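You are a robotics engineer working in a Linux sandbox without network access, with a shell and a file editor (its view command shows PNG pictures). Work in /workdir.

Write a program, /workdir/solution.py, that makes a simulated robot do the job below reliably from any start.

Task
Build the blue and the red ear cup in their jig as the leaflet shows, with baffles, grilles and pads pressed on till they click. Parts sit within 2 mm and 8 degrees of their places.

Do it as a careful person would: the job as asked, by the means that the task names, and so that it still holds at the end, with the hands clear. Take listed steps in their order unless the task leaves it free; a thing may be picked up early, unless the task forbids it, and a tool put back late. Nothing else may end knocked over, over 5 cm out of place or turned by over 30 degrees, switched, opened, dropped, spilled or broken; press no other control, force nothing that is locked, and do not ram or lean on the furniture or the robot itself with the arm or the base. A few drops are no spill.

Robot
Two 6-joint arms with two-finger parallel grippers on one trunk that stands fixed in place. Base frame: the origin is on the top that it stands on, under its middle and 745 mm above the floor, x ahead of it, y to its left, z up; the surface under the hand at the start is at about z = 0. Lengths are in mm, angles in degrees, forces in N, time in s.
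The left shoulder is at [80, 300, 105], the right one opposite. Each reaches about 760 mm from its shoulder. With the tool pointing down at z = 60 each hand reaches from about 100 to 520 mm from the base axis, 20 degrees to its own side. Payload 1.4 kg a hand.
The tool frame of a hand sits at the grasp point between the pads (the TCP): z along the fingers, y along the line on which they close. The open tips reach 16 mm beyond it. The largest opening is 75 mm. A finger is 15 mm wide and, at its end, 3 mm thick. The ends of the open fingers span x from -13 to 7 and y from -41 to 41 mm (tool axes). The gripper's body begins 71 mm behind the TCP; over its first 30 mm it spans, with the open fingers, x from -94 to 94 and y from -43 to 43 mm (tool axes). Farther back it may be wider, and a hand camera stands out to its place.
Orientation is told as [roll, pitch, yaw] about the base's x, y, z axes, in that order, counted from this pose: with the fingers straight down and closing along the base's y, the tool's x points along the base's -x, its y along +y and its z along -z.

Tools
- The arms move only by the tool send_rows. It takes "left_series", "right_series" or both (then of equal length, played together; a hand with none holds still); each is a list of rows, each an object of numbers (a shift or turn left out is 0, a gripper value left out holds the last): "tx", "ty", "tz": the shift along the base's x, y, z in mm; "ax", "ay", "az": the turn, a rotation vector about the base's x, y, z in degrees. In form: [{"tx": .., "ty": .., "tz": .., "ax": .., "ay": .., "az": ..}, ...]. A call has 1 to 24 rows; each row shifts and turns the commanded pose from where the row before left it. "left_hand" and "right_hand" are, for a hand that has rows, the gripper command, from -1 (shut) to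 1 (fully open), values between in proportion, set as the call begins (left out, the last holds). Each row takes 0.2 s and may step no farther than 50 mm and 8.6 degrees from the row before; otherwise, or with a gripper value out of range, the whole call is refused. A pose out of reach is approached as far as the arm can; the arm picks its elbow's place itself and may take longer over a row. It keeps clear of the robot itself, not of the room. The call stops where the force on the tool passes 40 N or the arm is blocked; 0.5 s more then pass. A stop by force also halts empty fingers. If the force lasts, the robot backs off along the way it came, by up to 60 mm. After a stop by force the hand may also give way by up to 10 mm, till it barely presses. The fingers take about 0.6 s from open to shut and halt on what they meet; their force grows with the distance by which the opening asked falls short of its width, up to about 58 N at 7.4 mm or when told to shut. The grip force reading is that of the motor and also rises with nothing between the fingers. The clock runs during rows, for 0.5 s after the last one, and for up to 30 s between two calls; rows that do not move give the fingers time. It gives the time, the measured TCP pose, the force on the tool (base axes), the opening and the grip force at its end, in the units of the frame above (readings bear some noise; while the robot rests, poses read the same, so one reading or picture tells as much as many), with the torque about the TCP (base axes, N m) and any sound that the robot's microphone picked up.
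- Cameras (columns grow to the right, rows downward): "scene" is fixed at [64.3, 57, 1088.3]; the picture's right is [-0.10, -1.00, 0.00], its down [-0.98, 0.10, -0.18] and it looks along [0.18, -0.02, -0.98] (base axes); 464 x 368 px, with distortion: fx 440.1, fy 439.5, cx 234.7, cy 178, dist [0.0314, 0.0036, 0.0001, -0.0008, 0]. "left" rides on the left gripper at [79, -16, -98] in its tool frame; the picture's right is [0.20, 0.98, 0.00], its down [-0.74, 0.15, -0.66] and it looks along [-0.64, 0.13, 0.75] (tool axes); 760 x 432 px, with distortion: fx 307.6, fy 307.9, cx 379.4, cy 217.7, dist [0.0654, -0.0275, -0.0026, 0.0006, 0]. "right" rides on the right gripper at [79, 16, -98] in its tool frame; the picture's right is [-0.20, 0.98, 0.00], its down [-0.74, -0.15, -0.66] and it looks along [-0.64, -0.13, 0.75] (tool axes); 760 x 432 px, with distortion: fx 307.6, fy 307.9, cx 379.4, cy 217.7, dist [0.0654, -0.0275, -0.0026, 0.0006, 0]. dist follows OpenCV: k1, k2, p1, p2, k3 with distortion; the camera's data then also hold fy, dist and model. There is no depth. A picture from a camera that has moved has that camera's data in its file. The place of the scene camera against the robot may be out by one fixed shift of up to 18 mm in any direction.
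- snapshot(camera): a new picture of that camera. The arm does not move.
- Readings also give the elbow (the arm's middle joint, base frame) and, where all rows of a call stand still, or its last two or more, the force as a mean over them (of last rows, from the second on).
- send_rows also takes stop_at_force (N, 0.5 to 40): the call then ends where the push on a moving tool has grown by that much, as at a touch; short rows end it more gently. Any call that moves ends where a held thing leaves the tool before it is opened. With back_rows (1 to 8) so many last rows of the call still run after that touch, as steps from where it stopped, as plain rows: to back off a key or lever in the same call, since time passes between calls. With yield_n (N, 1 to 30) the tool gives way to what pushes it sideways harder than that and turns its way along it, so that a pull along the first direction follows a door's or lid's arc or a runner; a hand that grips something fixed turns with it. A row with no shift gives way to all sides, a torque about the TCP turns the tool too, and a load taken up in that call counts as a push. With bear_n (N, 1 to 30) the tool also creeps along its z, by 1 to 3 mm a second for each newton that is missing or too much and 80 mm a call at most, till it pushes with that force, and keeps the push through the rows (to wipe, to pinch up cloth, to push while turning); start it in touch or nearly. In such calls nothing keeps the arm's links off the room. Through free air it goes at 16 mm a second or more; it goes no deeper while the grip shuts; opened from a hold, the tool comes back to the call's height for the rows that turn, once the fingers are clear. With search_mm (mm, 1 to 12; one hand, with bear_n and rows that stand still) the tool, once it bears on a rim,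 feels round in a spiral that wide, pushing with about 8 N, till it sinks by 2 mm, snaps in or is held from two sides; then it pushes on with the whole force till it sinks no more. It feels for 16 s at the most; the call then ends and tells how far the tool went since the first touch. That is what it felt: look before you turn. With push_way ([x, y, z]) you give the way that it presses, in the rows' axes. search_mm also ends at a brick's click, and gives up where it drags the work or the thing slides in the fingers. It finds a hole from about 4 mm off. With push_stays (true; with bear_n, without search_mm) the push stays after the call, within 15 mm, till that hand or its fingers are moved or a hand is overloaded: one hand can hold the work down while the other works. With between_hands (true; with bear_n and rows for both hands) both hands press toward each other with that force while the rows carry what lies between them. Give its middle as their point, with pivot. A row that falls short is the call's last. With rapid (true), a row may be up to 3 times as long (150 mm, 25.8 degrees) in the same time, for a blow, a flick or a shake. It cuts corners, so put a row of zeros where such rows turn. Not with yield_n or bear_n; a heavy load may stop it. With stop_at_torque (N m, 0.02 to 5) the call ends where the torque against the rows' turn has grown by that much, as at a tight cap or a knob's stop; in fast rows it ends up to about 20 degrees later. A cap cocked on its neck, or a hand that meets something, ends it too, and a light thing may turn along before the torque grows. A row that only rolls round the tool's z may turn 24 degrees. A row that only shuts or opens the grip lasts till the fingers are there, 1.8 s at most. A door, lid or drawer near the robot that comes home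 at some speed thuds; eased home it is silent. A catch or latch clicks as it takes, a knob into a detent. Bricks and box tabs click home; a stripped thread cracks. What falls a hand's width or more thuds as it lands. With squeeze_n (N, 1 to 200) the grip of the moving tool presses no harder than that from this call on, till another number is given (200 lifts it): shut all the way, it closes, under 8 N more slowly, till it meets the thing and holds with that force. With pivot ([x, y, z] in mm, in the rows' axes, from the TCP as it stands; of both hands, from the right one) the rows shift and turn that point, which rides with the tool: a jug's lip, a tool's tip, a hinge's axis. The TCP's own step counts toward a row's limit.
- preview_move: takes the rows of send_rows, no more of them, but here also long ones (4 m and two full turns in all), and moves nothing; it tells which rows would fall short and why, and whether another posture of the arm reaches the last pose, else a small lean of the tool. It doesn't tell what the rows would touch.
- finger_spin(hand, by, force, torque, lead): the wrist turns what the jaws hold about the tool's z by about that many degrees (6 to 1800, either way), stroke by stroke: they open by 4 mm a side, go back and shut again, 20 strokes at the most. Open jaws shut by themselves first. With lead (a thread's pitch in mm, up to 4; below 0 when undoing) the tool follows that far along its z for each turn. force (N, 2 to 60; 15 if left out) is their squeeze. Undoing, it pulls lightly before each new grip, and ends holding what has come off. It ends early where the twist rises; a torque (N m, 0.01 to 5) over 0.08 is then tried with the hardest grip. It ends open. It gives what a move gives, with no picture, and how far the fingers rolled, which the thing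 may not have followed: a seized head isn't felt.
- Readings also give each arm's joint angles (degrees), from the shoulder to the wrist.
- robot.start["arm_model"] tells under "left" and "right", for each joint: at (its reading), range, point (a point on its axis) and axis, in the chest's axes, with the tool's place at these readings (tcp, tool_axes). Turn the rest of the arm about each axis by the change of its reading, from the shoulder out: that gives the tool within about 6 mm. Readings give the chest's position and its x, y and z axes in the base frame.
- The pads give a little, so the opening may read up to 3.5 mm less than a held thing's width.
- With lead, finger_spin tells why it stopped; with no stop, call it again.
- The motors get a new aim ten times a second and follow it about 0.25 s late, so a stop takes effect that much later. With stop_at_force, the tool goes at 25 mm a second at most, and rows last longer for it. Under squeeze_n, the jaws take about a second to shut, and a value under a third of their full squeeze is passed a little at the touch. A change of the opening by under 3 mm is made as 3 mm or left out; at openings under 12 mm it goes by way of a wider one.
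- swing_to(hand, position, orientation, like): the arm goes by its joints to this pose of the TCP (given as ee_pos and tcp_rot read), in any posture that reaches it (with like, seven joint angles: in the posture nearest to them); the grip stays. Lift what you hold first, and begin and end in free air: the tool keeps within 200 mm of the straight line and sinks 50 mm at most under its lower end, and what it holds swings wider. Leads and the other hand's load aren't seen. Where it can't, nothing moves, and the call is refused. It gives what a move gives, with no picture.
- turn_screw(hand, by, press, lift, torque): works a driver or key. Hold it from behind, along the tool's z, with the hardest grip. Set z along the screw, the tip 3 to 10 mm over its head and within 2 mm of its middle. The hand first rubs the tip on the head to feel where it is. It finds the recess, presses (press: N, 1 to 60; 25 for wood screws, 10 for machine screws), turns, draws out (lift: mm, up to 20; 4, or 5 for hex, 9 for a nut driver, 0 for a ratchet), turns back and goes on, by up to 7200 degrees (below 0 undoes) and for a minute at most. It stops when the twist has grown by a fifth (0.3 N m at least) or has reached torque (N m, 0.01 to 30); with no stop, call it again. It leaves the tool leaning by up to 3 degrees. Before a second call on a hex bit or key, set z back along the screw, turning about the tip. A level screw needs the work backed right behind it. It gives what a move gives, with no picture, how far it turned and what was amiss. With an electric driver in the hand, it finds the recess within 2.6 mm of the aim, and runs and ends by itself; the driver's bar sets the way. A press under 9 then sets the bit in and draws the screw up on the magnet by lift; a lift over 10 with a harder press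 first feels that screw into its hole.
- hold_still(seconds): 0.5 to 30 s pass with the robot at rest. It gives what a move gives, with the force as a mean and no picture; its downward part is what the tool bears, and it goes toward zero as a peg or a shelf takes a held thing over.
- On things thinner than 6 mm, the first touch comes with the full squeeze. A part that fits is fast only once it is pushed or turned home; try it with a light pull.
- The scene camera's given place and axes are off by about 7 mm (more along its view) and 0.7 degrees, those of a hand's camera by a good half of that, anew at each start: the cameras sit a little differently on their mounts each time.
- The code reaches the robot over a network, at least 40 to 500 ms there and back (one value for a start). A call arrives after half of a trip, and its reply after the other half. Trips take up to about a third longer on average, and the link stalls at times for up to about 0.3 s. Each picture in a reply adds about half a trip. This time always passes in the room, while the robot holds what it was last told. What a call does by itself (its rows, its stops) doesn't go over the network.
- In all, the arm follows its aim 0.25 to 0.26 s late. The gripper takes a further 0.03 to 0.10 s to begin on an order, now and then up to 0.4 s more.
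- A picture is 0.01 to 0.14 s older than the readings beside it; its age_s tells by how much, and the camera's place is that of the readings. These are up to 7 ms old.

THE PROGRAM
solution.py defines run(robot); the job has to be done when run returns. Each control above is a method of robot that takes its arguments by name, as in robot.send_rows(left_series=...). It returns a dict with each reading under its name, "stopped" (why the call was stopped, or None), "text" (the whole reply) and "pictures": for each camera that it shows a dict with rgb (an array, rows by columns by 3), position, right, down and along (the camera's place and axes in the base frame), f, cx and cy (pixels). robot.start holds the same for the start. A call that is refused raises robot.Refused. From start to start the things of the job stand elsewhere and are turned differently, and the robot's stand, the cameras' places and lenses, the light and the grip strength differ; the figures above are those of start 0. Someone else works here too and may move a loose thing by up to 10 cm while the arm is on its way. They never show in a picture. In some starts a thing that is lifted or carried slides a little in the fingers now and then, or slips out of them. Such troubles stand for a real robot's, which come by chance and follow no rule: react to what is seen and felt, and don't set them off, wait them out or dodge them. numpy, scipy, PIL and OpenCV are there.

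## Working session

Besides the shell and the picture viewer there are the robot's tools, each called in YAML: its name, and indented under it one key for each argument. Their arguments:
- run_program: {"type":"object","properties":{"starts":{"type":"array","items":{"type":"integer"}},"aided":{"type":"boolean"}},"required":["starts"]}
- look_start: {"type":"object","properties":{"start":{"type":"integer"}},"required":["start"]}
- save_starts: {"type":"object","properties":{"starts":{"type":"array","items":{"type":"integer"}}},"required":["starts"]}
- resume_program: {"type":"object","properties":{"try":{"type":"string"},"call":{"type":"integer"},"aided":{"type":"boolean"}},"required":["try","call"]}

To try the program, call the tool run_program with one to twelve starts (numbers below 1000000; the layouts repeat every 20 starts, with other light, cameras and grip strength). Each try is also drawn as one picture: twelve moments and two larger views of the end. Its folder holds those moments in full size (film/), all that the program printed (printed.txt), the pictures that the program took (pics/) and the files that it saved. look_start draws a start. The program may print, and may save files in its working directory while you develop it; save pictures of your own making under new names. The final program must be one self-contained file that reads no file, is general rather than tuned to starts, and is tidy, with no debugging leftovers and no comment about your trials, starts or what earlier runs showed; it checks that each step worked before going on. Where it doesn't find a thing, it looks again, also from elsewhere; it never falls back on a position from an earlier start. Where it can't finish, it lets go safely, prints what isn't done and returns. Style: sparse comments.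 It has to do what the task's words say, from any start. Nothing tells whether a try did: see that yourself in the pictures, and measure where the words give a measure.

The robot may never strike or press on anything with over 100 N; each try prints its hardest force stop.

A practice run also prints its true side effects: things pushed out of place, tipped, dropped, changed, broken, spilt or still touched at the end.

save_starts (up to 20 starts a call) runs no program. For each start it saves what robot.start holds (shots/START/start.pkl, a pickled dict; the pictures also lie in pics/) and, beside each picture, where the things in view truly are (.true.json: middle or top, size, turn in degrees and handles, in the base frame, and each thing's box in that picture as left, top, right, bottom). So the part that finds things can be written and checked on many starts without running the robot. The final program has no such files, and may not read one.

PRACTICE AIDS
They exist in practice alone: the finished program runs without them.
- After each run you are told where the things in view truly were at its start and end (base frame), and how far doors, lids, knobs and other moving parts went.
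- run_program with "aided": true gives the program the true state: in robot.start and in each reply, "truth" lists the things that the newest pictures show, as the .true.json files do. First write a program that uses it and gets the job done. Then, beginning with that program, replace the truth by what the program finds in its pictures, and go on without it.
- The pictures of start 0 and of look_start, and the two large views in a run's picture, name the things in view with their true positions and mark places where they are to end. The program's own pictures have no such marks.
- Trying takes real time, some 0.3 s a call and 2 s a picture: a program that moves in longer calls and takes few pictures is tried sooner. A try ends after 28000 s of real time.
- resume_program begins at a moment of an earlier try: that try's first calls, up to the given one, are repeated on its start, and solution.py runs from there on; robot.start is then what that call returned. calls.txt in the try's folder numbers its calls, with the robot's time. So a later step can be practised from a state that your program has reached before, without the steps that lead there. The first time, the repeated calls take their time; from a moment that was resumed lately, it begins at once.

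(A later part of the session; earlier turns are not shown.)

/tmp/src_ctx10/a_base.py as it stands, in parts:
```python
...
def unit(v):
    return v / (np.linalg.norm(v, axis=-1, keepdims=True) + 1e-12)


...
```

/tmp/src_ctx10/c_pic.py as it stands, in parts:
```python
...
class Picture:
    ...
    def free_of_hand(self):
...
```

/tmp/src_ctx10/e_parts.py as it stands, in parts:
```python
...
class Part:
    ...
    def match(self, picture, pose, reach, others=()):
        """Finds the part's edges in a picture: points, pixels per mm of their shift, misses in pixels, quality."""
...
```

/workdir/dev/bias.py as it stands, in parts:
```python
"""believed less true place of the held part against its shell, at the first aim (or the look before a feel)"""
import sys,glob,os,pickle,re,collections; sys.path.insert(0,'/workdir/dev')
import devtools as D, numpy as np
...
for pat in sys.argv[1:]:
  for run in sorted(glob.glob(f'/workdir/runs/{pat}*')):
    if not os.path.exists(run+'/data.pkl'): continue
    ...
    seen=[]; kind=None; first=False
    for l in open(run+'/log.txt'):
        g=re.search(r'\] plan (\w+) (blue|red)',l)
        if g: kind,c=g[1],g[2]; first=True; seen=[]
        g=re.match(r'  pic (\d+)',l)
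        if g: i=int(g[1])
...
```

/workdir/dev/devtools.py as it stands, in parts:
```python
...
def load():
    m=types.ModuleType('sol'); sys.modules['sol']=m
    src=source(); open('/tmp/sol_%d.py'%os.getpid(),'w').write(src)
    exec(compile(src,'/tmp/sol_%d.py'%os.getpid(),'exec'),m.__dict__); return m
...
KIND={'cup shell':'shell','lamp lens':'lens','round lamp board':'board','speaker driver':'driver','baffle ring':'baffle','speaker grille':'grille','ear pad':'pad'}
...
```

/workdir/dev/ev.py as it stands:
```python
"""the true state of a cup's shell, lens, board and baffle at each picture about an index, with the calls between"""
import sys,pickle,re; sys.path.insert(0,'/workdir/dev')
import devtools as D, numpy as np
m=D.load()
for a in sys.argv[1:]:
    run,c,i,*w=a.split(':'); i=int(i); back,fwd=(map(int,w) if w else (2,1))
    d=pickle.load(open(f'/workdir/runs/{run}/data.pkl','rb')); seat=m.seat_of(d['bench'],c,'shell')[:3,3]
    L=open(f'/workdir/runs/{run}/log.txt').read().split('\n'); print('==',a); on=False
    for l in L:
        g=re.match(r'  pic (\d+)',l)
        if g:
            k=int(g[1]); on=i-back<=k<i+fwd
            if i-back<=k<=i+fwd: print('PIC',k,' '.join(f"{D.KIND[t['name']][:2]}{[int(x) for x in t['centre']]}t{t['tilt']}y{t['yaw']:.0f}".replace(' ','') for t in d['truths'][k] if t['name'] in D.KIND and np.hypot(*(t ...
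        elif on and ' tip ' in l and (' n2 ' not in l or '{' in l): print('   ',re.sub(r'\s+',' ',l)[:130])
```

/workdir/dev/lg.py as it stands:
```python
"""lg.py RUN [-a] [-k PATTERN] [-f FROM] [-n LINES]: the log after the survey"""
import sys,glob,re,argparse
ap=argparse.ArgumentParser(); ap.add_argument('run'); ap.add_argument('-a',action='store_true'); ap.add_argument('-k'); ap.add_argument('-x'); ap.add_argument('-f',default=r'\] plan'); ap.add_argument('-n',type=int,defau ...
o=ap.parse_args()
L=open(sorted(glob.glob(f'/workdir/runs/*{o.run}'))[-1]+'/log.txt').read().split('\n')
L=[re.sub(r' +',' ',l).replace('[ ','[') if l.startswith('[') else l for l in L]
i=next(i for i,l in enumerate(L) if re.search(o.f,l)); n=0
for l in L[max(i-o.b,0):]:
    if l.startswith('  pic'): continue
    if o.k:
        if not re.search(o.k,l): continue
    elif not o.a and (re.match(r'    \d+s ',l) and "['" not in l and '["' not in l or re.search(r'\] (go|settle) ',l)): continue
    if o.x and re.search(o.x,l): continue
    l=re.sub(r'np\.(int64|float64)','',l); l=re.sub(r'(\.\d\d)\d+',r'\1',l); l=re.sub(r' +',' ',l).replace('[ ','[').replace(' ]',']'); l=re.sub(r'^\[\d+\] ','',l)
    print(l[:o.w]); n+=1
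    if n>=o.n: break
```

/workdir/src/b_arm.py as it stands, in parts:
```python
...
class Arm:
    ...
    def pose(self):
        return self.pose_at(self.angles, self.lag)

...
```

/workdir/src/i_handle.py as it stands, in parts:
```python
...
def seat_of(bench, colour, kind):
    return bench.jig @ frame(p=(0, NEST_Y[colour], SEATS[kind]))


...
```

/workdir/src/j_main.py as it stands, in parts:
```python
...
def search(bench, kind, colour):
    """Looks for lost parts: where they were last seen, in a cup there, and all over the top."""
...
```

View /tmp/v.png

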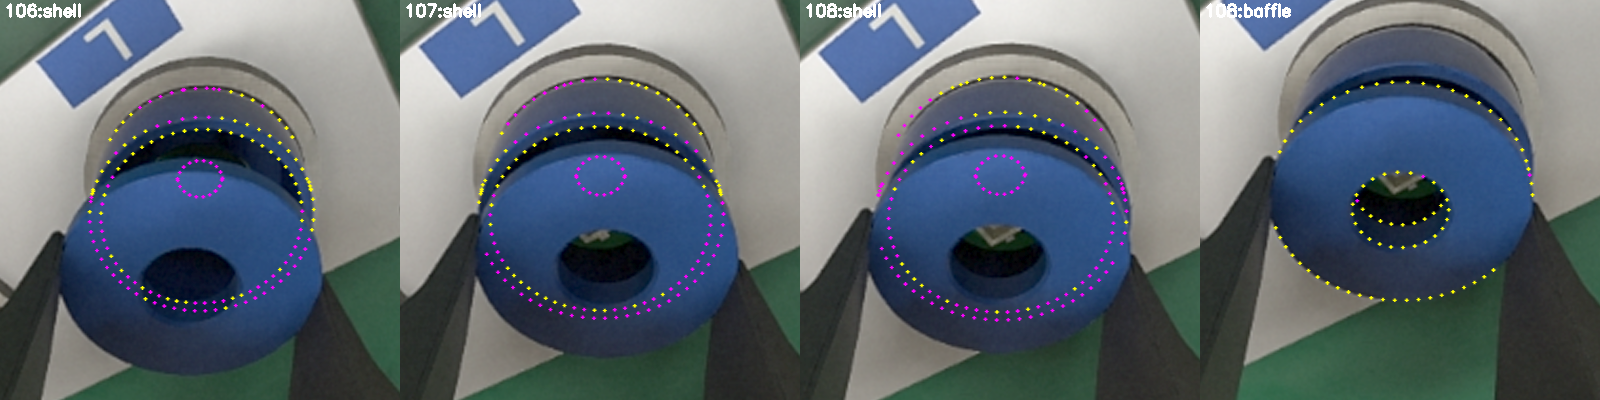

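```bash
cd /workdir; python - <<'EOF'
import sys; sys.path.insert(0,'dev')
import devtools as D, pickle
m=D.load()
d=pickle.load(open('runs/030_start77/data.pkl','rb'))
for t in d['truths'][108]: print(t)
EOF
cat src/d_jig.py
```

```text
{'name': 'cup shell', 'centre': [247.0, 117.0, 20.0], 'size': [56.0, 56.0, 24.0], 'yaw': 7.0, 'tilt': 0, 'foot_top_z': [8.0, 32.0]}
{'name': 'lamp lens', 'centre': [246.0, 117.0, 14.0], 'size': [18.0, 18.0, 11.0], 'yaw': 59.0, 'tilt': 0, 'foot_top_z': [8.0, 19.0]}
{'name': 'round lamp board', 'centre': [246.0, 117.0, 21.0], 'size': [30.0, 30.0, 14.0], 'yaw': -89.0, 'tilt': 0, 'foot_top_z': [14.0, 28.0]}
{'name': 'speaker driver', 'centre': [73.0, 166.0, 6.0], 'size': [40.0, 40.0, 12.0], 'yaw': 141.0, 'tilt': 0, 'foot_top_z': [0.0, 12.0]}
{'name': 'cup shell', 'centre': [246.0, 12.0, 20.0], 'size': [56.0, 56.0, 24.0], 'yaw': 176.0, 'tilt': 0, 'foot_top_z': [8.0, 32.0]}
{'name': 'lamp lens', 'centre': [247.0, 12.0, 14.0], 'size': [18.0, 18.0, 11.0], 'yaw': -31.0, 'tilt': 0, 'foot_top_z': [8.0, 19.0]}
{'name': 'round lamp board', 'centre': [247.0, 11.0, 21.0], 'size': [30.0, 30.0, 14.0], 'yaw': -93.0, 'tilt': 0, 'foot_top_z': [14.0, 28.0]}
{'name': 'speaker driver', 'centre': [366.0, 108.0, 6.0], 'size': [40.0, 40.0, 12.0], 'yaw': -79.0, 'tilt': 0, 'foot_top_z': [0.0, 12.0]}
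{'name': 'baffle ring', 'centre': [246.0, 115.0, 40.0], 'size': [56.0, 56.0, 8.0], 'yaw': -151.0, 'tilt': 1, 'foot_top_z': [35.0, 45.0]}
{'name': 'ear pad', 'centre': [323.0, 326.0, 14.0], 'size': [58.0, 58.0, 17.0], 'yaw': -143.0, 'tilt': 0, 'foot_top_z': [6.0, 23.0]}
{'name': 'baffle ring', 'centre': [348.0, -279.0, 18.0], 'size': [56.0, 56.0, 8.0], 'yaw': -93.0, 'tilt': 0, 'foot_top_z': [14.0, 22.0]}
{'name': 'speaker grille', 'centre': [291.0, -190.0, 10.0], 'size': [45.0, 45.0, 8.0], 'yaw': -94.0, 'tilt': 0, 'foot_top_z': [6.0, 14.0]}
{'name': 'ear pad', 'centre': [414.0, -192.0, 12.0], 'size': [58.0, 58.0, 17.0], 'yaw': -176.0, 'tilt': 7, 'foot_top_z': [0.0, 24.0]}
{'name': 'leaflet', 'centre': [535.0, 118.0, 133.0], 'size': [420.0, 193.0, 265.0], 'yaw': -98.0, 'tilt': 0, 'foot_top_z': [0.0, 265.0]}
{'name': 'small driver carton', 'centre': [607.0, -405.0, 50.0], 'size': [180.0, 130.0, 100.0], 'yaw': -95.0, 'tilt': 0, 'foot_top_z': [0.0, 100.0]}
# ---------------------------------------------------------------- the jig

JIG_TOP = 8.0
JIG_HALF = np.array([49.4, 104.2])
NEST_Y = {"blue": 52.0, "red": -52.0}
NEST_OUTER, NEST_INNER, NEST_HEIGHT = 32.0, 27.7, 6.5
LABEL_X, LABEL_HALF = (-47.3, -34.1), 17.0


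def jig_edges():
    """Points, directions and kinds (0 plate, 1 label, 2 and 3 a nest's outer and inner rim) of the jig's edges."""
    x, y = JIG_HALF
    pieces = [spread([(x, y, 0), (-x, y, 0), (-x, -y, 0), (x, -y, 0), (x, y, 0)], (20, 40, 20, 40), 0.04) + (0,)]
    for middle in NEST_Y.values():
        (near, far), low, high = LABEL_X, middle - LABEL_HALF, middle + LABEL_HALF
        pieces.append(spread([(near, low, 0), (far, low, 0), (far, high, 0), (near, high, 0)], (4, 10, 4), 0.15) + (1,))
        for kind, radius, way in ((2, NEST_OUTER, 1), (3, NEST_INNER, -1)):
            pieces.append((ring(radius, NEST_HEIGHT) + middle * Y, way * np.cross(Z, ring(1)), kind))
    return (np.vstack([p[0] for p in pieces]), np.vstack([p[1] for p in pieces]),
            np.concatenate([np.full(len(p[0]), p[2]) for p in pieces]))


JIG_EDGES = jig_edges()


def spot_jig(picture):
    """A first guess at the jig's pose: a pale plate with a blue and a red label, on the green top."""
    cell = 3.0
    xs, ys = np.arange(60, 560, cell), np.arange(-400, 400, cell)
    pixels = picture.project(np.stack(np.broadcast_arrays(xs[:, None], ys, JIG_TOP), -1))
    colour, shown = picture.colours(pixels) + 4, picture.shows(pixels)
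    r, g, b = np.moveaxis(colour / colour.sum(-1, keepdims=True), -1, 0)
    layers = [np.float32(layer * shown) for layer in (
        (np.ptp([r, g, b], axis=0) < 0.09) & (colour.mean(-1) > 75), g - r > 0.12, b - r > 0.22, r - g > 0.25)]
    layers[1] *= g > b
    layers[2] *= b > g
    u, v = np.meshgrid(np.arange(-26, 27) * cell, np.arange(-44, 45) * cell, indexing="ij")
    best = (0, None)
    for yaw in range(-15, 16, 3):
        x, y = apply(frame(turn(-Z * yaw)), np.stack([u, v, 0 * u], -1)).transpose(2, 0, 1)[:2]
        outside = np.maximum(np.abs(x) - JIG_HALF[0], np.abs(y) - JIG_HALF[1])
        labels = [(np.abs(x - np.mean(LABEL_X)) < 9) & (np.abs(y - middle) < 20) for middle in NEST_Y.values()]
        masks = [outside < 0, (outside > 0) & (outside < 20)] + labels
        score = 1
        for layer, mask in zip(layers, masks):
            score = score * (0.1 + cv2.filter2D(layer, -1, np.float32(mask / mask.sum()), borderType=cv2.BORDER_CONSTANT))
        i, j = np.unravel_index(np.argmax(score), score.shape)
        if score[i, j] > best[0]:
            best = (score[i, j], frame(turn(Z * yaw), (xs[i], ys[j], JIG_TOP)))
    return best


def fit_jig(picture, guess, reaches, leeway, hidden=None):
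    """The jig's pose as this picture sees it, its information matrix, and how many edge points agree."""
    points, ways, kinds = JIG_EDGES
    pose = guess
    for reach in reaches:
        pixels, normals = edge_normals(lambda p: picture.project(apply(pose, p)), points, ways, np.cross(Z, ways))
        steps, colour, change = picture.across_edges(pixels, normals, reach)
        kind = kinds[:, None]
        strength = np.where(kind == 0, change[..., ::2].mean(-1), np.where(kind == 1, -change[..., 1], change.mean(-1)))
        outer, inner = np.roll(colour, 5, 1), np.roll(colour, -5, 1)
        pale = np.where(kind == 1, outer.min(-1) / (outer.max(-1) + 1), inner.min(-1) / (inner.max(-1) + 1))
        green = ramp((outer[..., 1] - outer[..., 0]) / (outer.sum(-1) + 10), 0.0, 0.06)
        offset, strength = best_edges(steps, strength, ramp(pale, 0.55, 0.75) * np.where(kind == 0, 0.3 + 0.7 * green, 1))
        found = pixels + offset[:, None] * normals
        shown = picture.shows(pixels) & picture.shows(found) & ((kinds < 2) | (reach < 6))
        if hidden is not None:
            shown &= ~hidden(apply(pose, points))
        good = shown & (strength > 4)
        if good.sum() < 30:
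            return guess, np.zeros((6, 6)), 0, 0.0

        def misses(T):
            return np.sum((picture.project(apply(T, points[good])) - found[good]) * normals[good], 1)

        pose, information = fit_pose(pose, misses, max(reach / 3, 0.6), guess, leeway)
    agreeing = int(np.sum(np.abs(misses(pose)) < 0.6))
    return pose, information, agreeing, agreeing / shown.sum()


def balance_colours(arm, pictures, jig):
    """Scales the camera's colours so that the jig's plate looks a light grey."""
    plate = apply(jig, np.stack(np.broadcast_arrays(np.arange(-30, 46, 5.0)[:, None], np.arange(-100, 101, 5), 0), -1))
    seen = []
    for picture in pictures:
        pixels = picture.project(plate)
        seen.append(picture.sample(picture.raw, pixels)[picture.shows(pixels)] + 1.0)
    seen = np.vstack(seen)
    clear = seen[seen.max(1) < 250]
    arm.gains = np.float32(190 / np.median(seen[:, 1]) / np.median(clear / clear[:, 1:2], 0))


def calibrate(arms, pictures, jig):
    """Fits the arms' errors and the jig's place to all views of the jig; gives the jig's pose."""
    count = len(ERROR_SPREAD)
    views = [p for p in pictures if p.jig_view is not None]
    stiffness = np.diag(np.r_[np.tile(1 / ERROR_SPREAD ** 2, len(arms)), 1e-6, 1e-6, 1e-4])
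    for _ in range(4):
        A = stiffness.copy()
        b = -stiffness @ np.concatenate([arm.errors for arm in arms] + [np.zeros(3)])
        for i, arm in enumerate(arms):
            # The readings are within a few millimetres where the arm starts.
            drift = [(arm.modelled(arm.zero, 0, arm.errors + 0.02 * e) - arm.rest)[:3, 3] for e in np.eye(count + 1, count)]
            J, own = (drift[:-1] - drift[-1]).T / 0.02, slice(count * i, count * (i + 1))
            A[own, own] += J.T @ J / 9
            b[own] -= J.T @ drift[-1] / 9
        for picture in views:
            arm, (seen, information) = picture.arm, picture.jig_view

            def misses(errors):
                return step_between(jig, arm.modelled(picture.angles, picture.lag, errors) @ arm.mount @ seen)

            miss = misses(arm.errors)
            J = np.zeros((6, len(b)))
            first = count * arms.index(arm)
            J[:, first:first + count] = np.array([misses(arm.errors + 0.02 * e) - miss for e in np.eye(count)]).T / 0.02
            J[[0, 1, 5], [-3, -2, -1]] = -1
            weight = np.linalg.inv(np.linalg.inv(information + 1e-4 * np.eye(6)) + np.diag([0.1] * 3 + [0.01] * 3))
            weight /= max(1, np.sqrt(miss @ weight @ miss) / 4)
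            A += J.T @ weight @ J
            b -= J.T @ weight @ miss
        change = np.linalg.solve(A, b)
        for i, arm in enumerate(arms):
            arm.errors = arm.errors + change[count * i:count * (i + 1)]
        jig = nudged(jig, np.r_[change[-3:-1], 0, 0, 0, change[-1]])
    for picture in pictures:
        picture.update()
    return jig
```

```bash
cd /workdir; cat > dev/t17.py <<'EOF'
"""offline: does a looser shell fit at the aim pictures explain the true lateral error?"""
import sys,glob,os,pickle,re,collections; sys.path.insert(0,'/workdir/dev')
import devtools as D, numpy as np
m=D.load(); S=collections.defaultdict(list)
ZT=dict(shell=20,lens=13.5,board=21,baffle=33,driver=36,grille=41,pad=46)
for pat in sys.argv[1:]:
  for run in sorted(glob.glob(f'/workdir/runs/{pat}*')):
    if not os.path.exists(run+'/data.pkl'): continue
    d=pickle.load(open(run+'/data.pkl','rb')); b=d['bench']
    if not d['truths'] or not d['truths'][-1]: continue
    kind=None
    for l in open(run+'/log.txt'):
        g=re.search(r'\] plan (\w+) (blue|red)',l)
        if g: kind,c=g[1],g[2]; n=0
        g=re.match(r'  pic (\d+)',l)
        if g: i=int(g[1])
        if '] aim' in l and kind!='shell' and n<3:
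            n+=1
            p=d['pics'][i]; p.free=p.free_of_hand()
            if not hasattr(p,'lag'): continue
            s=[s for s in d['sights'] if s[0]==i and s[1]==kind][0]
            held=m.Part(kind,s[2],p.pose@s[3]); est=held.middle
            seat=m.seat_of(b,c,kind)[:3,3]+[0,0,m.SHAPES[kind].height/2]
            near=lambda k:min((t for t in d['truths'][i] if D.KIND.get(t['name'])==k),key=lambda t:np.linalg.norm(t['centre']-est),default=None)
            t,sh=near(kind),near('shell')
            if t is None or sh is None: continue
            e=(est-seat)-(np.array(t['centre'])-np.r_[sh['centre'][:2],ZT[kind]])
            if np.abs(e).max()>6: continue
            ray=m.unit(est-p.pose[:3,3]); a=m.unit(ray*[1,1,0]); sd=np.cross(m.Z,a)
            k=list(m.SEATS).index(kind)
            others=[held]+[m.Part(q,None,m.seat_of(b,c,q)) for q in list(m.SEATS)[(4 if k>3 else 1):k] if q!='board']
            row=[e@a,e@sd,e[2]]
            for reaches,lee in (((2,1,.7),[1,1,.15]),((3,2,1,.7),[1.5,1.5,.15])):
                shell=m.Part('shell',c,m.seat_of(b,c,'shell'))
                if k>3: shell.shape=m.CLOSED_CUP
                p0=shell.pose; shell.fit([p],reaches,lee+[.05]*3,others,slack=.01); v=(shell.pose-p0)[:3,3]
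                row+=[v@a,v@sd,shell.agreement]
            S[kind].append(row)
pickle.dump(dict(S),open('/tmp/t17.pkl','wb'))
for k,v in S.items():
    w=np.array(v); print(k,len(w),'sd along,side',w[:,:2].std(0).round(2),*[f'| shift sd {w[:,j:j+2].std(0).round(2)} after {(w[:,:2]-w[:,j:j+2]).std(0).round(2)} mean {(w[:,:2]-w[:,j:j+2]).mean(0).round(2)} agr {w[:,j+2].mean():.2f}' for j in (3,6)])
EOF
time python dev/t17.py 028 029 030 036
```

```text
lens 77 sd along,side [0.47 0.49] | shift sd [0.13 0.25] after [0.47 0.44] mean [ 0.41 -0.05] agr 0.75 | shift sd [0.14 0.26] after [0.48 0.44] mean [ 0.41 -0.05] agr 0.75
board 72 sd along,side [0.58 0.59] | shift sd [0.25 0.36] after [0.52 0.41] mean [ 0.87 -0.02] agr 0.85 | shift sd [0.25 0.36] after [0.52 0.41] mean [ 0.87 -0.02] agr 0.85
baffle 58 sd along,side [0.45 0.76] | shift sd [0.15 0.4 ] after [0.43 0.52] mean [0.24 0.07] agr 0.77 | shift sd [0.18 0.42] after [0.43 0.52] mean [0.23 0.06] agr 0.77
driver 67 sd along,side [0.64 0.58] | shift sd [0.15 0.34] after [0.61 0.48] mean [ 0.52 -0.01] agr 0.84 | shift sd [0.25 0.37] after [0.57 0.46] mean [ 0.49 -0.02] agr 0.85
grille 70 sd along,side [0.69 0.68] | shift sd [0.12 0.53] after [0.67 0.42] mean [ 0.22 -0.05] agr 0.84 | shift sd [0.12 0.55] after [0.67 0.42] mean [ 0.22 -0.05] agr 0.84
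pad 61 sd along,side [0.78 0.53] | shift sd [0.25 0.37] after [0.76 0.44] mean [ 0.53 -0.04] agr 0.66 | shift sd [0.42 0.4 ] after [0.75 0.44] mean [ 0.48 -0.03] agr 0.67
real	0m14.664s
user	0m12.517s
sys	0m1.095s
```

```bash
cd /workdir; cat > dev/jolt2.py <<'EOF'
"""list the events that turned a seated board by 3 degrees or more"""
import sys,glob,os,pickle,re,collections; sys.path.insert(0,'/workdir/dev')
import devtools as D, numpy as np
m=D.load(); least=float(os.environ.get('L',3))
for pat in sys.argv[1:]:
  for run in sorted(glob.glob(f'/workdir/runs/{pat}*')):
    if not os.path.exists(run+'/data.pkl'): continue
    d=pickle.load(open(run+'/data.pkl','rb')); b=d['bench']
    if not d['truths'] or not d['truths'][-1]: continue
    acts={}; cur=set(); plan=None
    for l in open(run+'/log.txt'):
        g=re.match(r'  pic (\d+)',l)
        if g: acts[int(g[1])]=[plan,cur]; cur=set(); k=int(g[1]); continue
        g=re.search(r'\] plan (\w+) (blue|red)',l)
        if g: plan=(g[1],g[2])
        for w in ('dipped','press','settle'):
            if '] '+w in l: cur.add(w)
        if '_hand' in l: cur.add('hand')
    for c in ('blue','red'):
        seat=m.seat_of(b,c,'shell')[:3,3]; prev=None
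        for i,T in enumerate(d['truths']):
            plan,a=acts.get(i,(None,0))
            t={D.KIND[t['name']]:t for t in T if t['name'] in D.KIND and np.hypot(*(t['centre']-seat)[:2])<5}
            if 'board' not in t or 'shell' not in t or abs(t['board']['centre'][2]-21)>4: continue
            if prev and prev[0]==i-1 and prev[1]['board']['tilt']<3 and plan and plan[1]==c and plan[0]!='board':
                dy={k:(t[k]['yaw']-prev[1][k]['yaw']+180)%360-180 for k in ('shell','lens','board') if k in t and k in prev[1]}
                if abs(dy['board'])>=least or t['board']['tilt']>10: print(f'{run[14:]}:{c}:{i}',plan[0],sorted(a),dy,'tilt',t['shell']['tilt'],t['board']['tilt'])
            prev=(i,t)
EOF
python dev/jolt2.py 02[5-9] 030 036
```

```text
025_start41:blue:145 baffle ['dipped'] {'shell': 1.0, 'lens': 3.0, 'board': 5.0} tilt 0 0
025_start41:blue:211 grille ['dipped'] {'shell': -2.0, 'lens': -5.0, 'board': -7.0} tilt 0 0
025_start42:red:161 grille ['dipped', 'settle'] {'shell': -1.0, 'lens': -3.0, 'board': -3.0} tilt 0 0
025_start42:red:162 grille ['settle'] {'shell': -3.0, 'lens': -3.0, 'board': -3.0} tilt 1 1
025_start42:red:189 grille ['dipped'] {'shell': 0.0, 'lens': -4.0, 'board': -4.0} tilt 0 0
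026_start45:red:214 pad ['dipped'] {'shell': 1.0, 'lens': 2.0, 'board': 3.0} tilt 0 0
026_start47:blue:232 pad ['dipped'] {'shell': 1.0, 'lens': 1.0, 'board': 3.0} tilt 0 0
026_start47:red:202 driver ['hand'] {'shell': 2.0, 'lens': 3.0, 'board': 3.0} tilt 0 0
026_start47:red:241 pad ['dipped'] {'shell': 0.0, 'lens': 5.0, 'board': 4.0} tilt 0 0
027_start50:red:138 baffle ['dipped'] {'shell': 1.0, 'board': -1.0} tilt 0 31
027_start52:blue:116 baffle ['dipped'] {'shell': 1.0, 'lens': -1.0, 'board': -3.0} tilt 1 1
027_start52:red:133 baffle ['dipped'] {'shell': -2.0, 'lens': -5.0, 'board': -4.0} tilt 1 1
028_start54:red:187 pad ['dipped'] {'shell': 0.0, 'lens': 0.0, 'board': -3.0} tilt 0 0
029_start59:blue:164 driver ['hand'] {'shell': 2.0, 'lens': 2.0, 'board': 3.0} tilt 0 0
030_start64:red:121 baffle ['dipped'] {'shell': 1.0, 'board': 10.0} tilt 1 38
030_start77:blue:110 baffle ['dipped'] {'shell': 1.0, 'lens': 2.0, 'board': 3.0} tilt 1 1
030_start77:red:119 baffle ['dipped'] {'shell': 3.0, 'lens': 2.0, 'board': 3.0} tilt 2 2
030_start79:blue:113 baffle ['dipped'] {'shell': 1.0, 'lens': 0.0, 'board': -4.0} tilt 1 1
030_start79:blue:154 driver ['settle'] {'shell': 4.0, 'lens': 4.0, 'board': 3.0} tilt 0 0
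036_start61:blue:106 baffle ['dipped'] {'shell': -1.0, 'board': -4.0} tilt 0 0
036_start65:red:173 grille ['dipped'] {'shell': 4.0, 'lens': 3.0, 'board': 15.0} tilt 0 0
036_start66:blue:121 baffle ['settle'] {'shell': 0.0, 'board': -6.0} tilt 0 29
036_start78:red:135 baffle ['dipped'] {'shell': 2.0, 'board': 1.0} tilt 0 34
```

```bash
cd /workdir; python dev/ev.py 036_start65:red:173:1:2 025_start41:blue:211:1:1 026_start47:red:241:1:1 026_start45:red:214:1:1 036_start66:blue:121:1:0 | cut -c1-220
```

```text
== 036_start65:red:173:1:2
PIC 172 dr[297,12,36]t0y164 sh[297,13,20]t0y124 le[297,12,14]t0y126 bo[297,12,21]t0y89 ba[297,13,33]t0y-38 gr[296,13,48]t1y-37
     947s r n5 tip [298.3 13.5 38.1] F [-3.7 -6. -0.7] gap 44.0 
     948s r n5 tip [298.4 13.3 36.9] F [-4.9 -7. 1.7] gap 44.0 
     950s r n5 tip [298.4 13.4 36.9] F [-2.3 -4. 1.9] gap 44.0 
PIC 173 dr[297,13,36]t0y157 sh[297,14,20]t0y128 le[297,14,14]t0y129 bo[297,13,21]t0y104 ba[297,14,33]t0y-35 gr[297,14,47]t6y-34
     951s r n4 tip [298.8 13.2 42.6] F [ 2.8 1.9 -1.4] gap 43.9 
     953s r n3 tip [296. 10.5 40.6] F [5.3 6.4 0.7] gap 43.9 
PIC 174 dr[297,13,36]t0y157 sh[297,14,20]t0y128 le[297,14,14]t0y129 bo[297,13,21]t0y104 ba[297,14,33]t0y-35 gr[294,11,52]t4y-33
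PIC 175 dr[297,13,36]t0y157 sh[297,14,20]t0y128 le[297,14,14]t0y129 bo[297,13,21]t0y104 ba[297,14,33]t0y-35 gr[295,13,49]t1y-34
== 025_start41:blue:211:1:1
PIC 210 sh[297,-32,20]t0y-41 le[297,-32,14]t0y150 bo[298,-32,21]t0y-97 dr[297,-32,36]t0y68 ba[297,-32,33]t0y-146 gr[297,-32,48]t1y-132
     1659s l n4 tip [296.7 -33. 46.1] F [-3.7 7.1 -1.1] gap 43.2 
     1660s l n4 tip [296.8 -33.5 46. ] F [-2.4 4. 0.9] gap 43.2 
PIC 211 sh[297,-32,20]t0y-43 le[296,-32,14]t0y145 bo[296,-33,21]t0y-104 dr[296,-32,36]t0y67 ba[297,-32,33]t0y-148 gr[297,-32,44]t1y-132
     1663s l n4 tip [297.2 -33.4 45.7] F [-2.5 4.5 -2.4] gap 51.2 {'left_hand': 0.3600000000000001} 
     1665s l n6 tip [297.6 -33.7 67.9] F [-5.8 9.4 -3.9] gap 51.2 
PIC 212 sh[297,-32,20]t0y-43 le[296,-32,14]t0y145 bo[296,-33,21]t0y-104 dr[296,-32,36]t0y67 ba[297,-32,33]t0y-148 gr[296,-32,42]t0y-133
== 026_start47:red:241:1:1
PIC 240 dr[296,12,36]t0y-59 sh[296,12,20]t0y-135 le[296,12,14]t0y165 bo[297,12,21]t0y95 ba[296,12,33]t0y-33 gr[296,12,41]t0y-80 pa[297,13,57]t2y91
     1225s l n5 tip [297.6 11.9 47.9] F [-3.7 4. 1.3] gap 57.2 
     1226s l n5 tip [297.5 12.5 42.5] F [-2.4 3.3 1.9] gap 57.2 
     1228s l n5 tip [297.4 12.5 42.3] F [-5. 3.9 3.4] gap 57.2 
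PIC 241 dr[296,14,36]t0y-58 sh[296,13,20]t0y-135 le[296,13,14]t0y170 bo[297,13,21]t0y99 ba[296,13,33]t0y-33 gr[296,13,41]t0y-80 pa[296,13,47]t1y92
     1230s l n4 tip [296.7 13.2 38.3] F [ 1.7 -1.5 -1.4] gap 64.2 {'left_hand': 0.7066666666666668} 
     1231s l n6 tip [295.9 14.1 59.8] F [ 1.3 -0.5 -4. ] gap 64.2 
PIC 242 dr[296,14,36]t0y-58 sh[296,13,20]t0y-135 le[296,13,14]t0y170 bo[297,13,21]t0y99 ba[296,13,33]t0y-33 gr[296,13,41]t0y-80 pa[296,13,47]t0y92
== 026_start45:red:214:1:1
PIC 213 dr[298,13,36]t0y-121 sh[298,13,20]t0y126 le[298,13,14]t0y124 bo[297,12,21]t0y88 ba[298,13,33]t0y-36 gr[298,13,41]t0y-42 pa[296,13,56]t1y27
     1408s r n5 tip [298.5 13.6 47.2] F [-2.6 -3.7 1.4] gap 57.5 
     1410s r n5 tip [298.6 13. 42.3] F [-1.7 -3.5 2.6] gap 57.5 
     1412s r n5 tip [298.1 13.4 42.4] F [-1.7 -3.3 3.9] gap 57.5 
PIC 214 dr[297,13,36]t0y-119 sh[296,12,20]t0y127 le[297,13,14]t0y126 bo[297,13,21]t0y91 ba[296,12,33]t0y-35 gr[296,12,41]t0y-41 pa[296,12,47]t0y27
     1414s r n4 tip [298. 12.4 37.9] F [3.1 2.9 0.4] gap 63.6 {'right_hand': 0.7066666666666668} 
     1416s r n6 tip [297.3 11.5 59.6] F [-4.6 -5.3 -3.6] gap 63.6 
PIC 215 dr[297,13,36]t0y-119 sh[296,12,20]t0y127 le[297,13,14]t0y126 bo[297,13,21]t0y91 ba[296,12,33]t0y-35 gr[296,12,41]t0y-41 pa[296,12,47]t0y27
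== 036_start66:blue:121:1:0
PIC 120 sh[298,-32,20]t0y44 bo[298,-31,21]t0y92 ba[297,-31,41]t1y-150
PIC 121 sh[297,-32,20]t0y44 bo[296,-31,22]t29y86 ba[297,-32,39]t0y-150
```

```bash
cd /workdir; python dev/lg.py 036_start66 -a -f 'pic 120 ' -n 22 -w 150; cat > dev/t18.py <<'EOF'
"""how far below its final height the tip gets during each settle"""
import sys,glob,re,numpy as np
R=[]
for run in sorted(glob.glob('/workdir/runs/03[0-9]*')):
    z=[]
    for l in open(run+'/log.txt'):
        g=re.match(r'\s+\d+s \w n(\d+) tip \[(.*?)\]',l)
        if g:
            v=[float(x) for x in g[2].split()]
            z=(z if g[1]=='2' else [])+[v[2]]
        g=re.search(r'\] settle \w+ (\d+) \[(.*?)\]',l)
        if g and z:
            miss=[float(x) for x in g[2].split()]; R.append((z[-1]+miss[2]-min(z),int(g[1]),z[-1]+miss[2]-z[0])); z=[z[-1]]
R=np.array(R); print(len(R),'taps mean',R[:,1].mean())
for k in (1,1.5,2,2.5,3,3.5,4): print(k,(R[:,0]>k).sum(),'by the move before',(R[:,2]>k).sum())
EOF
python dev/t18.py
```

```text
anchor 131 0.71 [-0.47 -1.95 -0.1 -0.03 -0.02 -0.2]
 sight shell pic 120 agr 0.83 at [297.5 -31.3 20.7] tilt 0.0 moved [0.5 0.6 0.] TRUE [298.0, -32.0, 20.0] t0 y44.0
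 sight baffle pic 120 agr 0.91 at [296.3 -30.4 40.2] tilt 0.5 moved [-0.1 -0.2 -0.1] TRUE [297.0, -31.0, 41.0] t1 y-150.0
 sight baffle pic 120 agr 0.92 at [296.3 -30.3 40.3] tilt 1.0 moved [-0.1 -0.2 -0.] TRUE [297.0, -31.0, 41.0] t1 y-150.0
held [-0.1 -0.2 0.1 -0.1 0. 0.] [1.04 0.92]
 666s l n2 tip [297.2 -32.8 37.3] F [2.8 -5.2 1.] gap 54.9 
 668s l n2 tip [296.8 -30.7 35.3] F [3.7 -5.1 1.3] gap 54.9 
 669s l n2 tip [297.5 -32.1 33.] F [4.3 -5.3 0.6] gap 54.9 
 670s l n2 tip [297.3 -32.3 36.8] F [2.8 -3.4 1.] gap 54.9 
 671s l n2 tip [297.3 -32.3 36.7] F [2.7 -4.3 1.6] gap 54.9 
settle left 5 [0.26 -0.25 0.51 0.4 0.87 0.04]
 sight shell pic 121 agr 0.71 at [297.3 -31.7 20.7] tilt 0.0 moved [0.2 0.2 0.] TRUE [297.0, -32.0, 20.0] t0 y44.0
 sight baffle pic 121 agr 0.93 at [297.3 -31.8 38.3] tilt 1.0 moved [0.1 0. 0.] TRUE [297.0, -32.0, 39.0] t0 y-150.0
 sight baffle pic 121 agr 0.93 at [297.4 -31.8 38.2] tilt 1.2 moved [0.2 -0. -0.1] TRUE [297.0, -32.0, 39.0] t0 y-150.0
held [-0. 0.1 -0. 0. -0.1 0.] [1.06 0.93]
aim [0. 0. -0.] [0.05 0.27 0.] 5.37 0.9
 673s l n5 tip [296.6 -31.5 32.7] F [-4. 6.4 1.6] gap 54.9 
dipped 3.76 [-4. 6.4 1.6]
 674s l n5 tip [296.9 -31.1 32.4] F [-5.5 7.6 2.5] gap 54.9 
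dipped 0.29 [-5.5 7.6 2.5]
 sight shell pic 122 agr 0.35 at [297.1 -31.9 20.7] tilt 0.0 moved [-0. -0. 0.] TRUE [297.0, -32.0, 20.0] t1 y44.0
 sight baffle pic 122 agr 0.70 at [297.3 -30.1 34.2] tilt 0.6 moved [-0.2 0.1 0.2] TRUE [297.0, -31.0, 35.0] t1 y-150.0Traceback (most recent call last):
  File "/workdir/dev/t18.py", line 6, in <module>
    for l in open(run+'/log.txt'):
             ~~~~^^^^^^^^^^^^^^^^
FileNotFoundError: [Errno 2] No such file or directory: '/workdir/runs/031_start64/log.txt'
```

```bash
cd /workdir; sed -i "s/03\[0-9\]\*/03[06789]*/" dev/t18.py; python dev/t18.py; python - <<'EOF'
import sys; sys.path.insert(0,'dev')
import devtools as D, pickle, numpy as np
m=D.load(); np.set_printoptions(precision=2,suppress=True,linewidth=200)
d=pickle.load(open('runs/036_start66/data.pkl','rb'))
for s in d['sends']:
    if 660<s[6]<674: print(round(s[6]),'moved',s[3]-s[2],'aim-rest',s[1]-s[3],s[3])
EOF
```

```text
1885 taps mean 3.9750663129973476
1 368 by the move before 149
1.5 200 by the move before 94
2 101 by the move before 53
2.5 55 by the move before 27
3 35 by the move before 16
3.5 18 by the move before 8
4 8 by the move before 3
661 moved [ 0.03 -0.03  0.62  0.14 -0.07  0.  ] aim-rest [-0.05 -0.19 -0.62 -0.09  0.01  0.01] [55.56 38.61 67.5  69.37 90.6  -1.81]
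662 moved [ 0.05 -0.02 -0.73 -0.18  0.01  0.02] aim-rest [-0.07 -0.2   0.51  0.15 -0.03 -0.02] [55.61 38.58 66.77 69.19 90.61 -1.79]
663 moved [ 0.02  0.04  0.91  0.08 -0.03 -0.29] aim-rest [-0.04 -0.27 -0.82 -0.05  0.01  0.15] [55.63 38.62 67.69 69.27 90.57 -2.08]
664 moved [ 0.06 -0.03  0.24 -0.73  0.04 -0.01] aim-rest [-0.08 -0.31 -0.36  0.6  -0.02  0.01] [55.69 38.6  67.92 68.53 90.61 -2.1 ]
665 moved [ 0.01 -0.39  0.15  0.04  0.09  0.  ] aim-rest [-0.03 -0.04 -0.22  0.01 -0.02 -0.  ] [55.7  38.21 68.07 68.57 90.7  -2.09]
666 moved [ 0.08 -0.07  0.32 -0.75 -0.02  0.39] aim-rest [-0.1  -0.09 -0.4   0.56  0.   -0.25] [55.69 38.21 68.37 67.77 90.7  -1.76]
668 moved [-0.01 -0.08  0.62 -0.23  0.03 -0.64] aim-rest [-0.01 -0.15 -0.69  0.26 -0.05  0.41] [55.68 38.13 68.99 67.54 90.73 -2.4 ]
669 moved [-0.11 -0.01  0.46 -0.81 -0.02  0.49] aim-rest [ 0.09 -0.34 -0.54  0.69 -0.   -0.28] [55.57 38.12 69.45 66.72 90.72 -1.91]
670 moved [ 0.02 -0.52  0.01  0.15  0.07  0.17] aim-rest [-0.04  0.05 -0.08 -0.09 -0.09 -0.05] [55.59 37.6  69.46 66.87 90.78 -1.74]
671 moved [ 0.04  0.01 -0.01 -0.01  0.01 -0.05] aim-rest [-0.06 -0.23 -0.09  0.04 -0.03 -0.  ] [55.63 37.6  69.45 66.86 90.8  -1.79]
673 moved [ 0.02  0.59  0.12 -0.03 -0.09  0.05] aim-rest [-0.04  1.85 -0.19  0.05  0.07 -0.05] [55.53 38.24 69.58 66.83 90.7  -1.78]
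```

```bash
cd /workdir; cat > dev/t19.py <<'EOF'
"""tap residuals: can they be learnt from earlier taps?"""
import sys,glob,re,pickle; sys.path.insert(0,'/workdir/dev')
import devtools as D, numpy as np
m=D.load(); np.set_printoptions(precision=2,suppress=True,linewidth=200); runs=[]
for run in sorted(glob.glob('/workdir/runs/03[0689]*')):
    d=pickle.load(open(run+'/data.pkl','rb')); L=[l for l in open(run+'/log.txt') if re.match(r'\s+\d+s \w n\d+ tip',l)]
    if len(L)!=len(d['sends']): print('skip',run); continue
    for side in ('left','right'):
        T=[]; boost=np.zeros(6); slack=np.zeros(6)
        for l,s in zip(L,d['sends']):
            if s[0]!=side: continue
            change=2*(s[1]-s[2]-m.FRICTION.mean(0)); moved=s[3]-s[2]
            if ' n2 ' in l and np.abs(change).max()>.005 and np.abs(change).max()<3 and '{' not in l:
                change[np.abs(change)<1e-6]=0
                boost=np.where(boost*change>0,boost,0); way=np.sign(change)
                wanted=np.abs(change)+(1-slack*way)*m.BACKLASH
                T.append(np.c_[way,wanted,np.abs(boost),moved*way,s[2],moved])
                boost=np.where(moved*way<.3*np.abs(change),boost+.3*way,0)
            else: boost=np.zeros(6)
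            slack=np.clip(slack+moved/m.BACKLASH,-1,1)
        runs.append(np.array(T))
pickle.dump(runs,open('/tmp/taps.pkl','wb'))
for j in range(6):
  for w in (-1,1):
    out=[]; A=np.vstack([T[:,j][T[:,j,0]==w] for T in runs if len(T)]); A=A[A[:,1]<1]
    for rate in (0,.05,.1,.2,.35,.5):
        E=[]
        for T in runs:
            if not len(T): continue
            b=0
            for _,want,boost,moved,*_ in T[:,j][T[:,j,0]==w]:
                if want>1: continue
                e=moved-max(want+boost*m.TAP_YIELD[j]+b,0); E.append(e); b+=rate*e
        out.append(np.sqrt(np.mean(np.square(E))))
    print(j,w,len(A),'mean want',A[:,1].mean().round(2),'fit',np.polyfit(A[:,1]+A[:,2]*m.TAP_YIELD[j],A[:,3],1),'rms by rate',np.round(out,3).tolist())
EOF
python dev/t19.py
```

```text
0 -1 452 mean want 0.37 fit [0.53 0.24] rms by rate [0.243, 0.221, 0.212, 0.204, 0.201, 0.202]
0 1 468 mean want 0.39 fit [0.81 0.12] rms by rate [0.195, 0.191, 0.19, 0.19, 0.193, 0.199]
1 -1 1393 mean want 0.17 fit [0.17 0.03] rms by rate [0.31, 0.225, 0.201, 0.18, 0.167, 0.161]
1 1 3276 mean want 0.26 fit [ 0.41 -0.03] rms by rate [0.375, 0.245, 0.219, 0.198, 0.185, 0.179]
2 -1 311 mean want 0.21 fit [0.19 0.11] rms by rate [0.32, 0.307, 0.301, 0.295, 0.293, 0.296]
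2 1 696 mean want 0.22 fit [0.42 0.21] rms by rate [0.365, 0.343, 0.333, 0.323, 0.32, 0.321]
3 -1 2174 mean want 0.23 fit [-0.06  0.27] rms by rate [0.809, 0.237, 0.195, 0.176, 0.173, 0.176]
3 1 1203 mean want 0.17 fit [ 1.23 -0.  ] rms by rate [0.157, 0.15, 0.149, 0.151, 0.156, 0.162]
4 -1 985 mean want 0.25 fit [0.41 0.1 ] rms by rate [0.241, 0.183, 0.162, 0.146, 0.139, 0.139]
4 1 967 mean want 0.22 fit [0.33 0.1 ] rms by rate [0.218, 0.13, 0.115, 0.104, 0.099, 0.099]
5 -1 2188 mean want 0.28 fit [ 1.31 -0.04] rms by rate [0.147, 0.134, 0.131, 0.13, 0.132, 0.136]
5 1 2110 mean want 0.29 fit [ 1.24 -0.03] rms by rate [0.206, 0.179, 0.173, 0.173, 0.175, 0.179]
```

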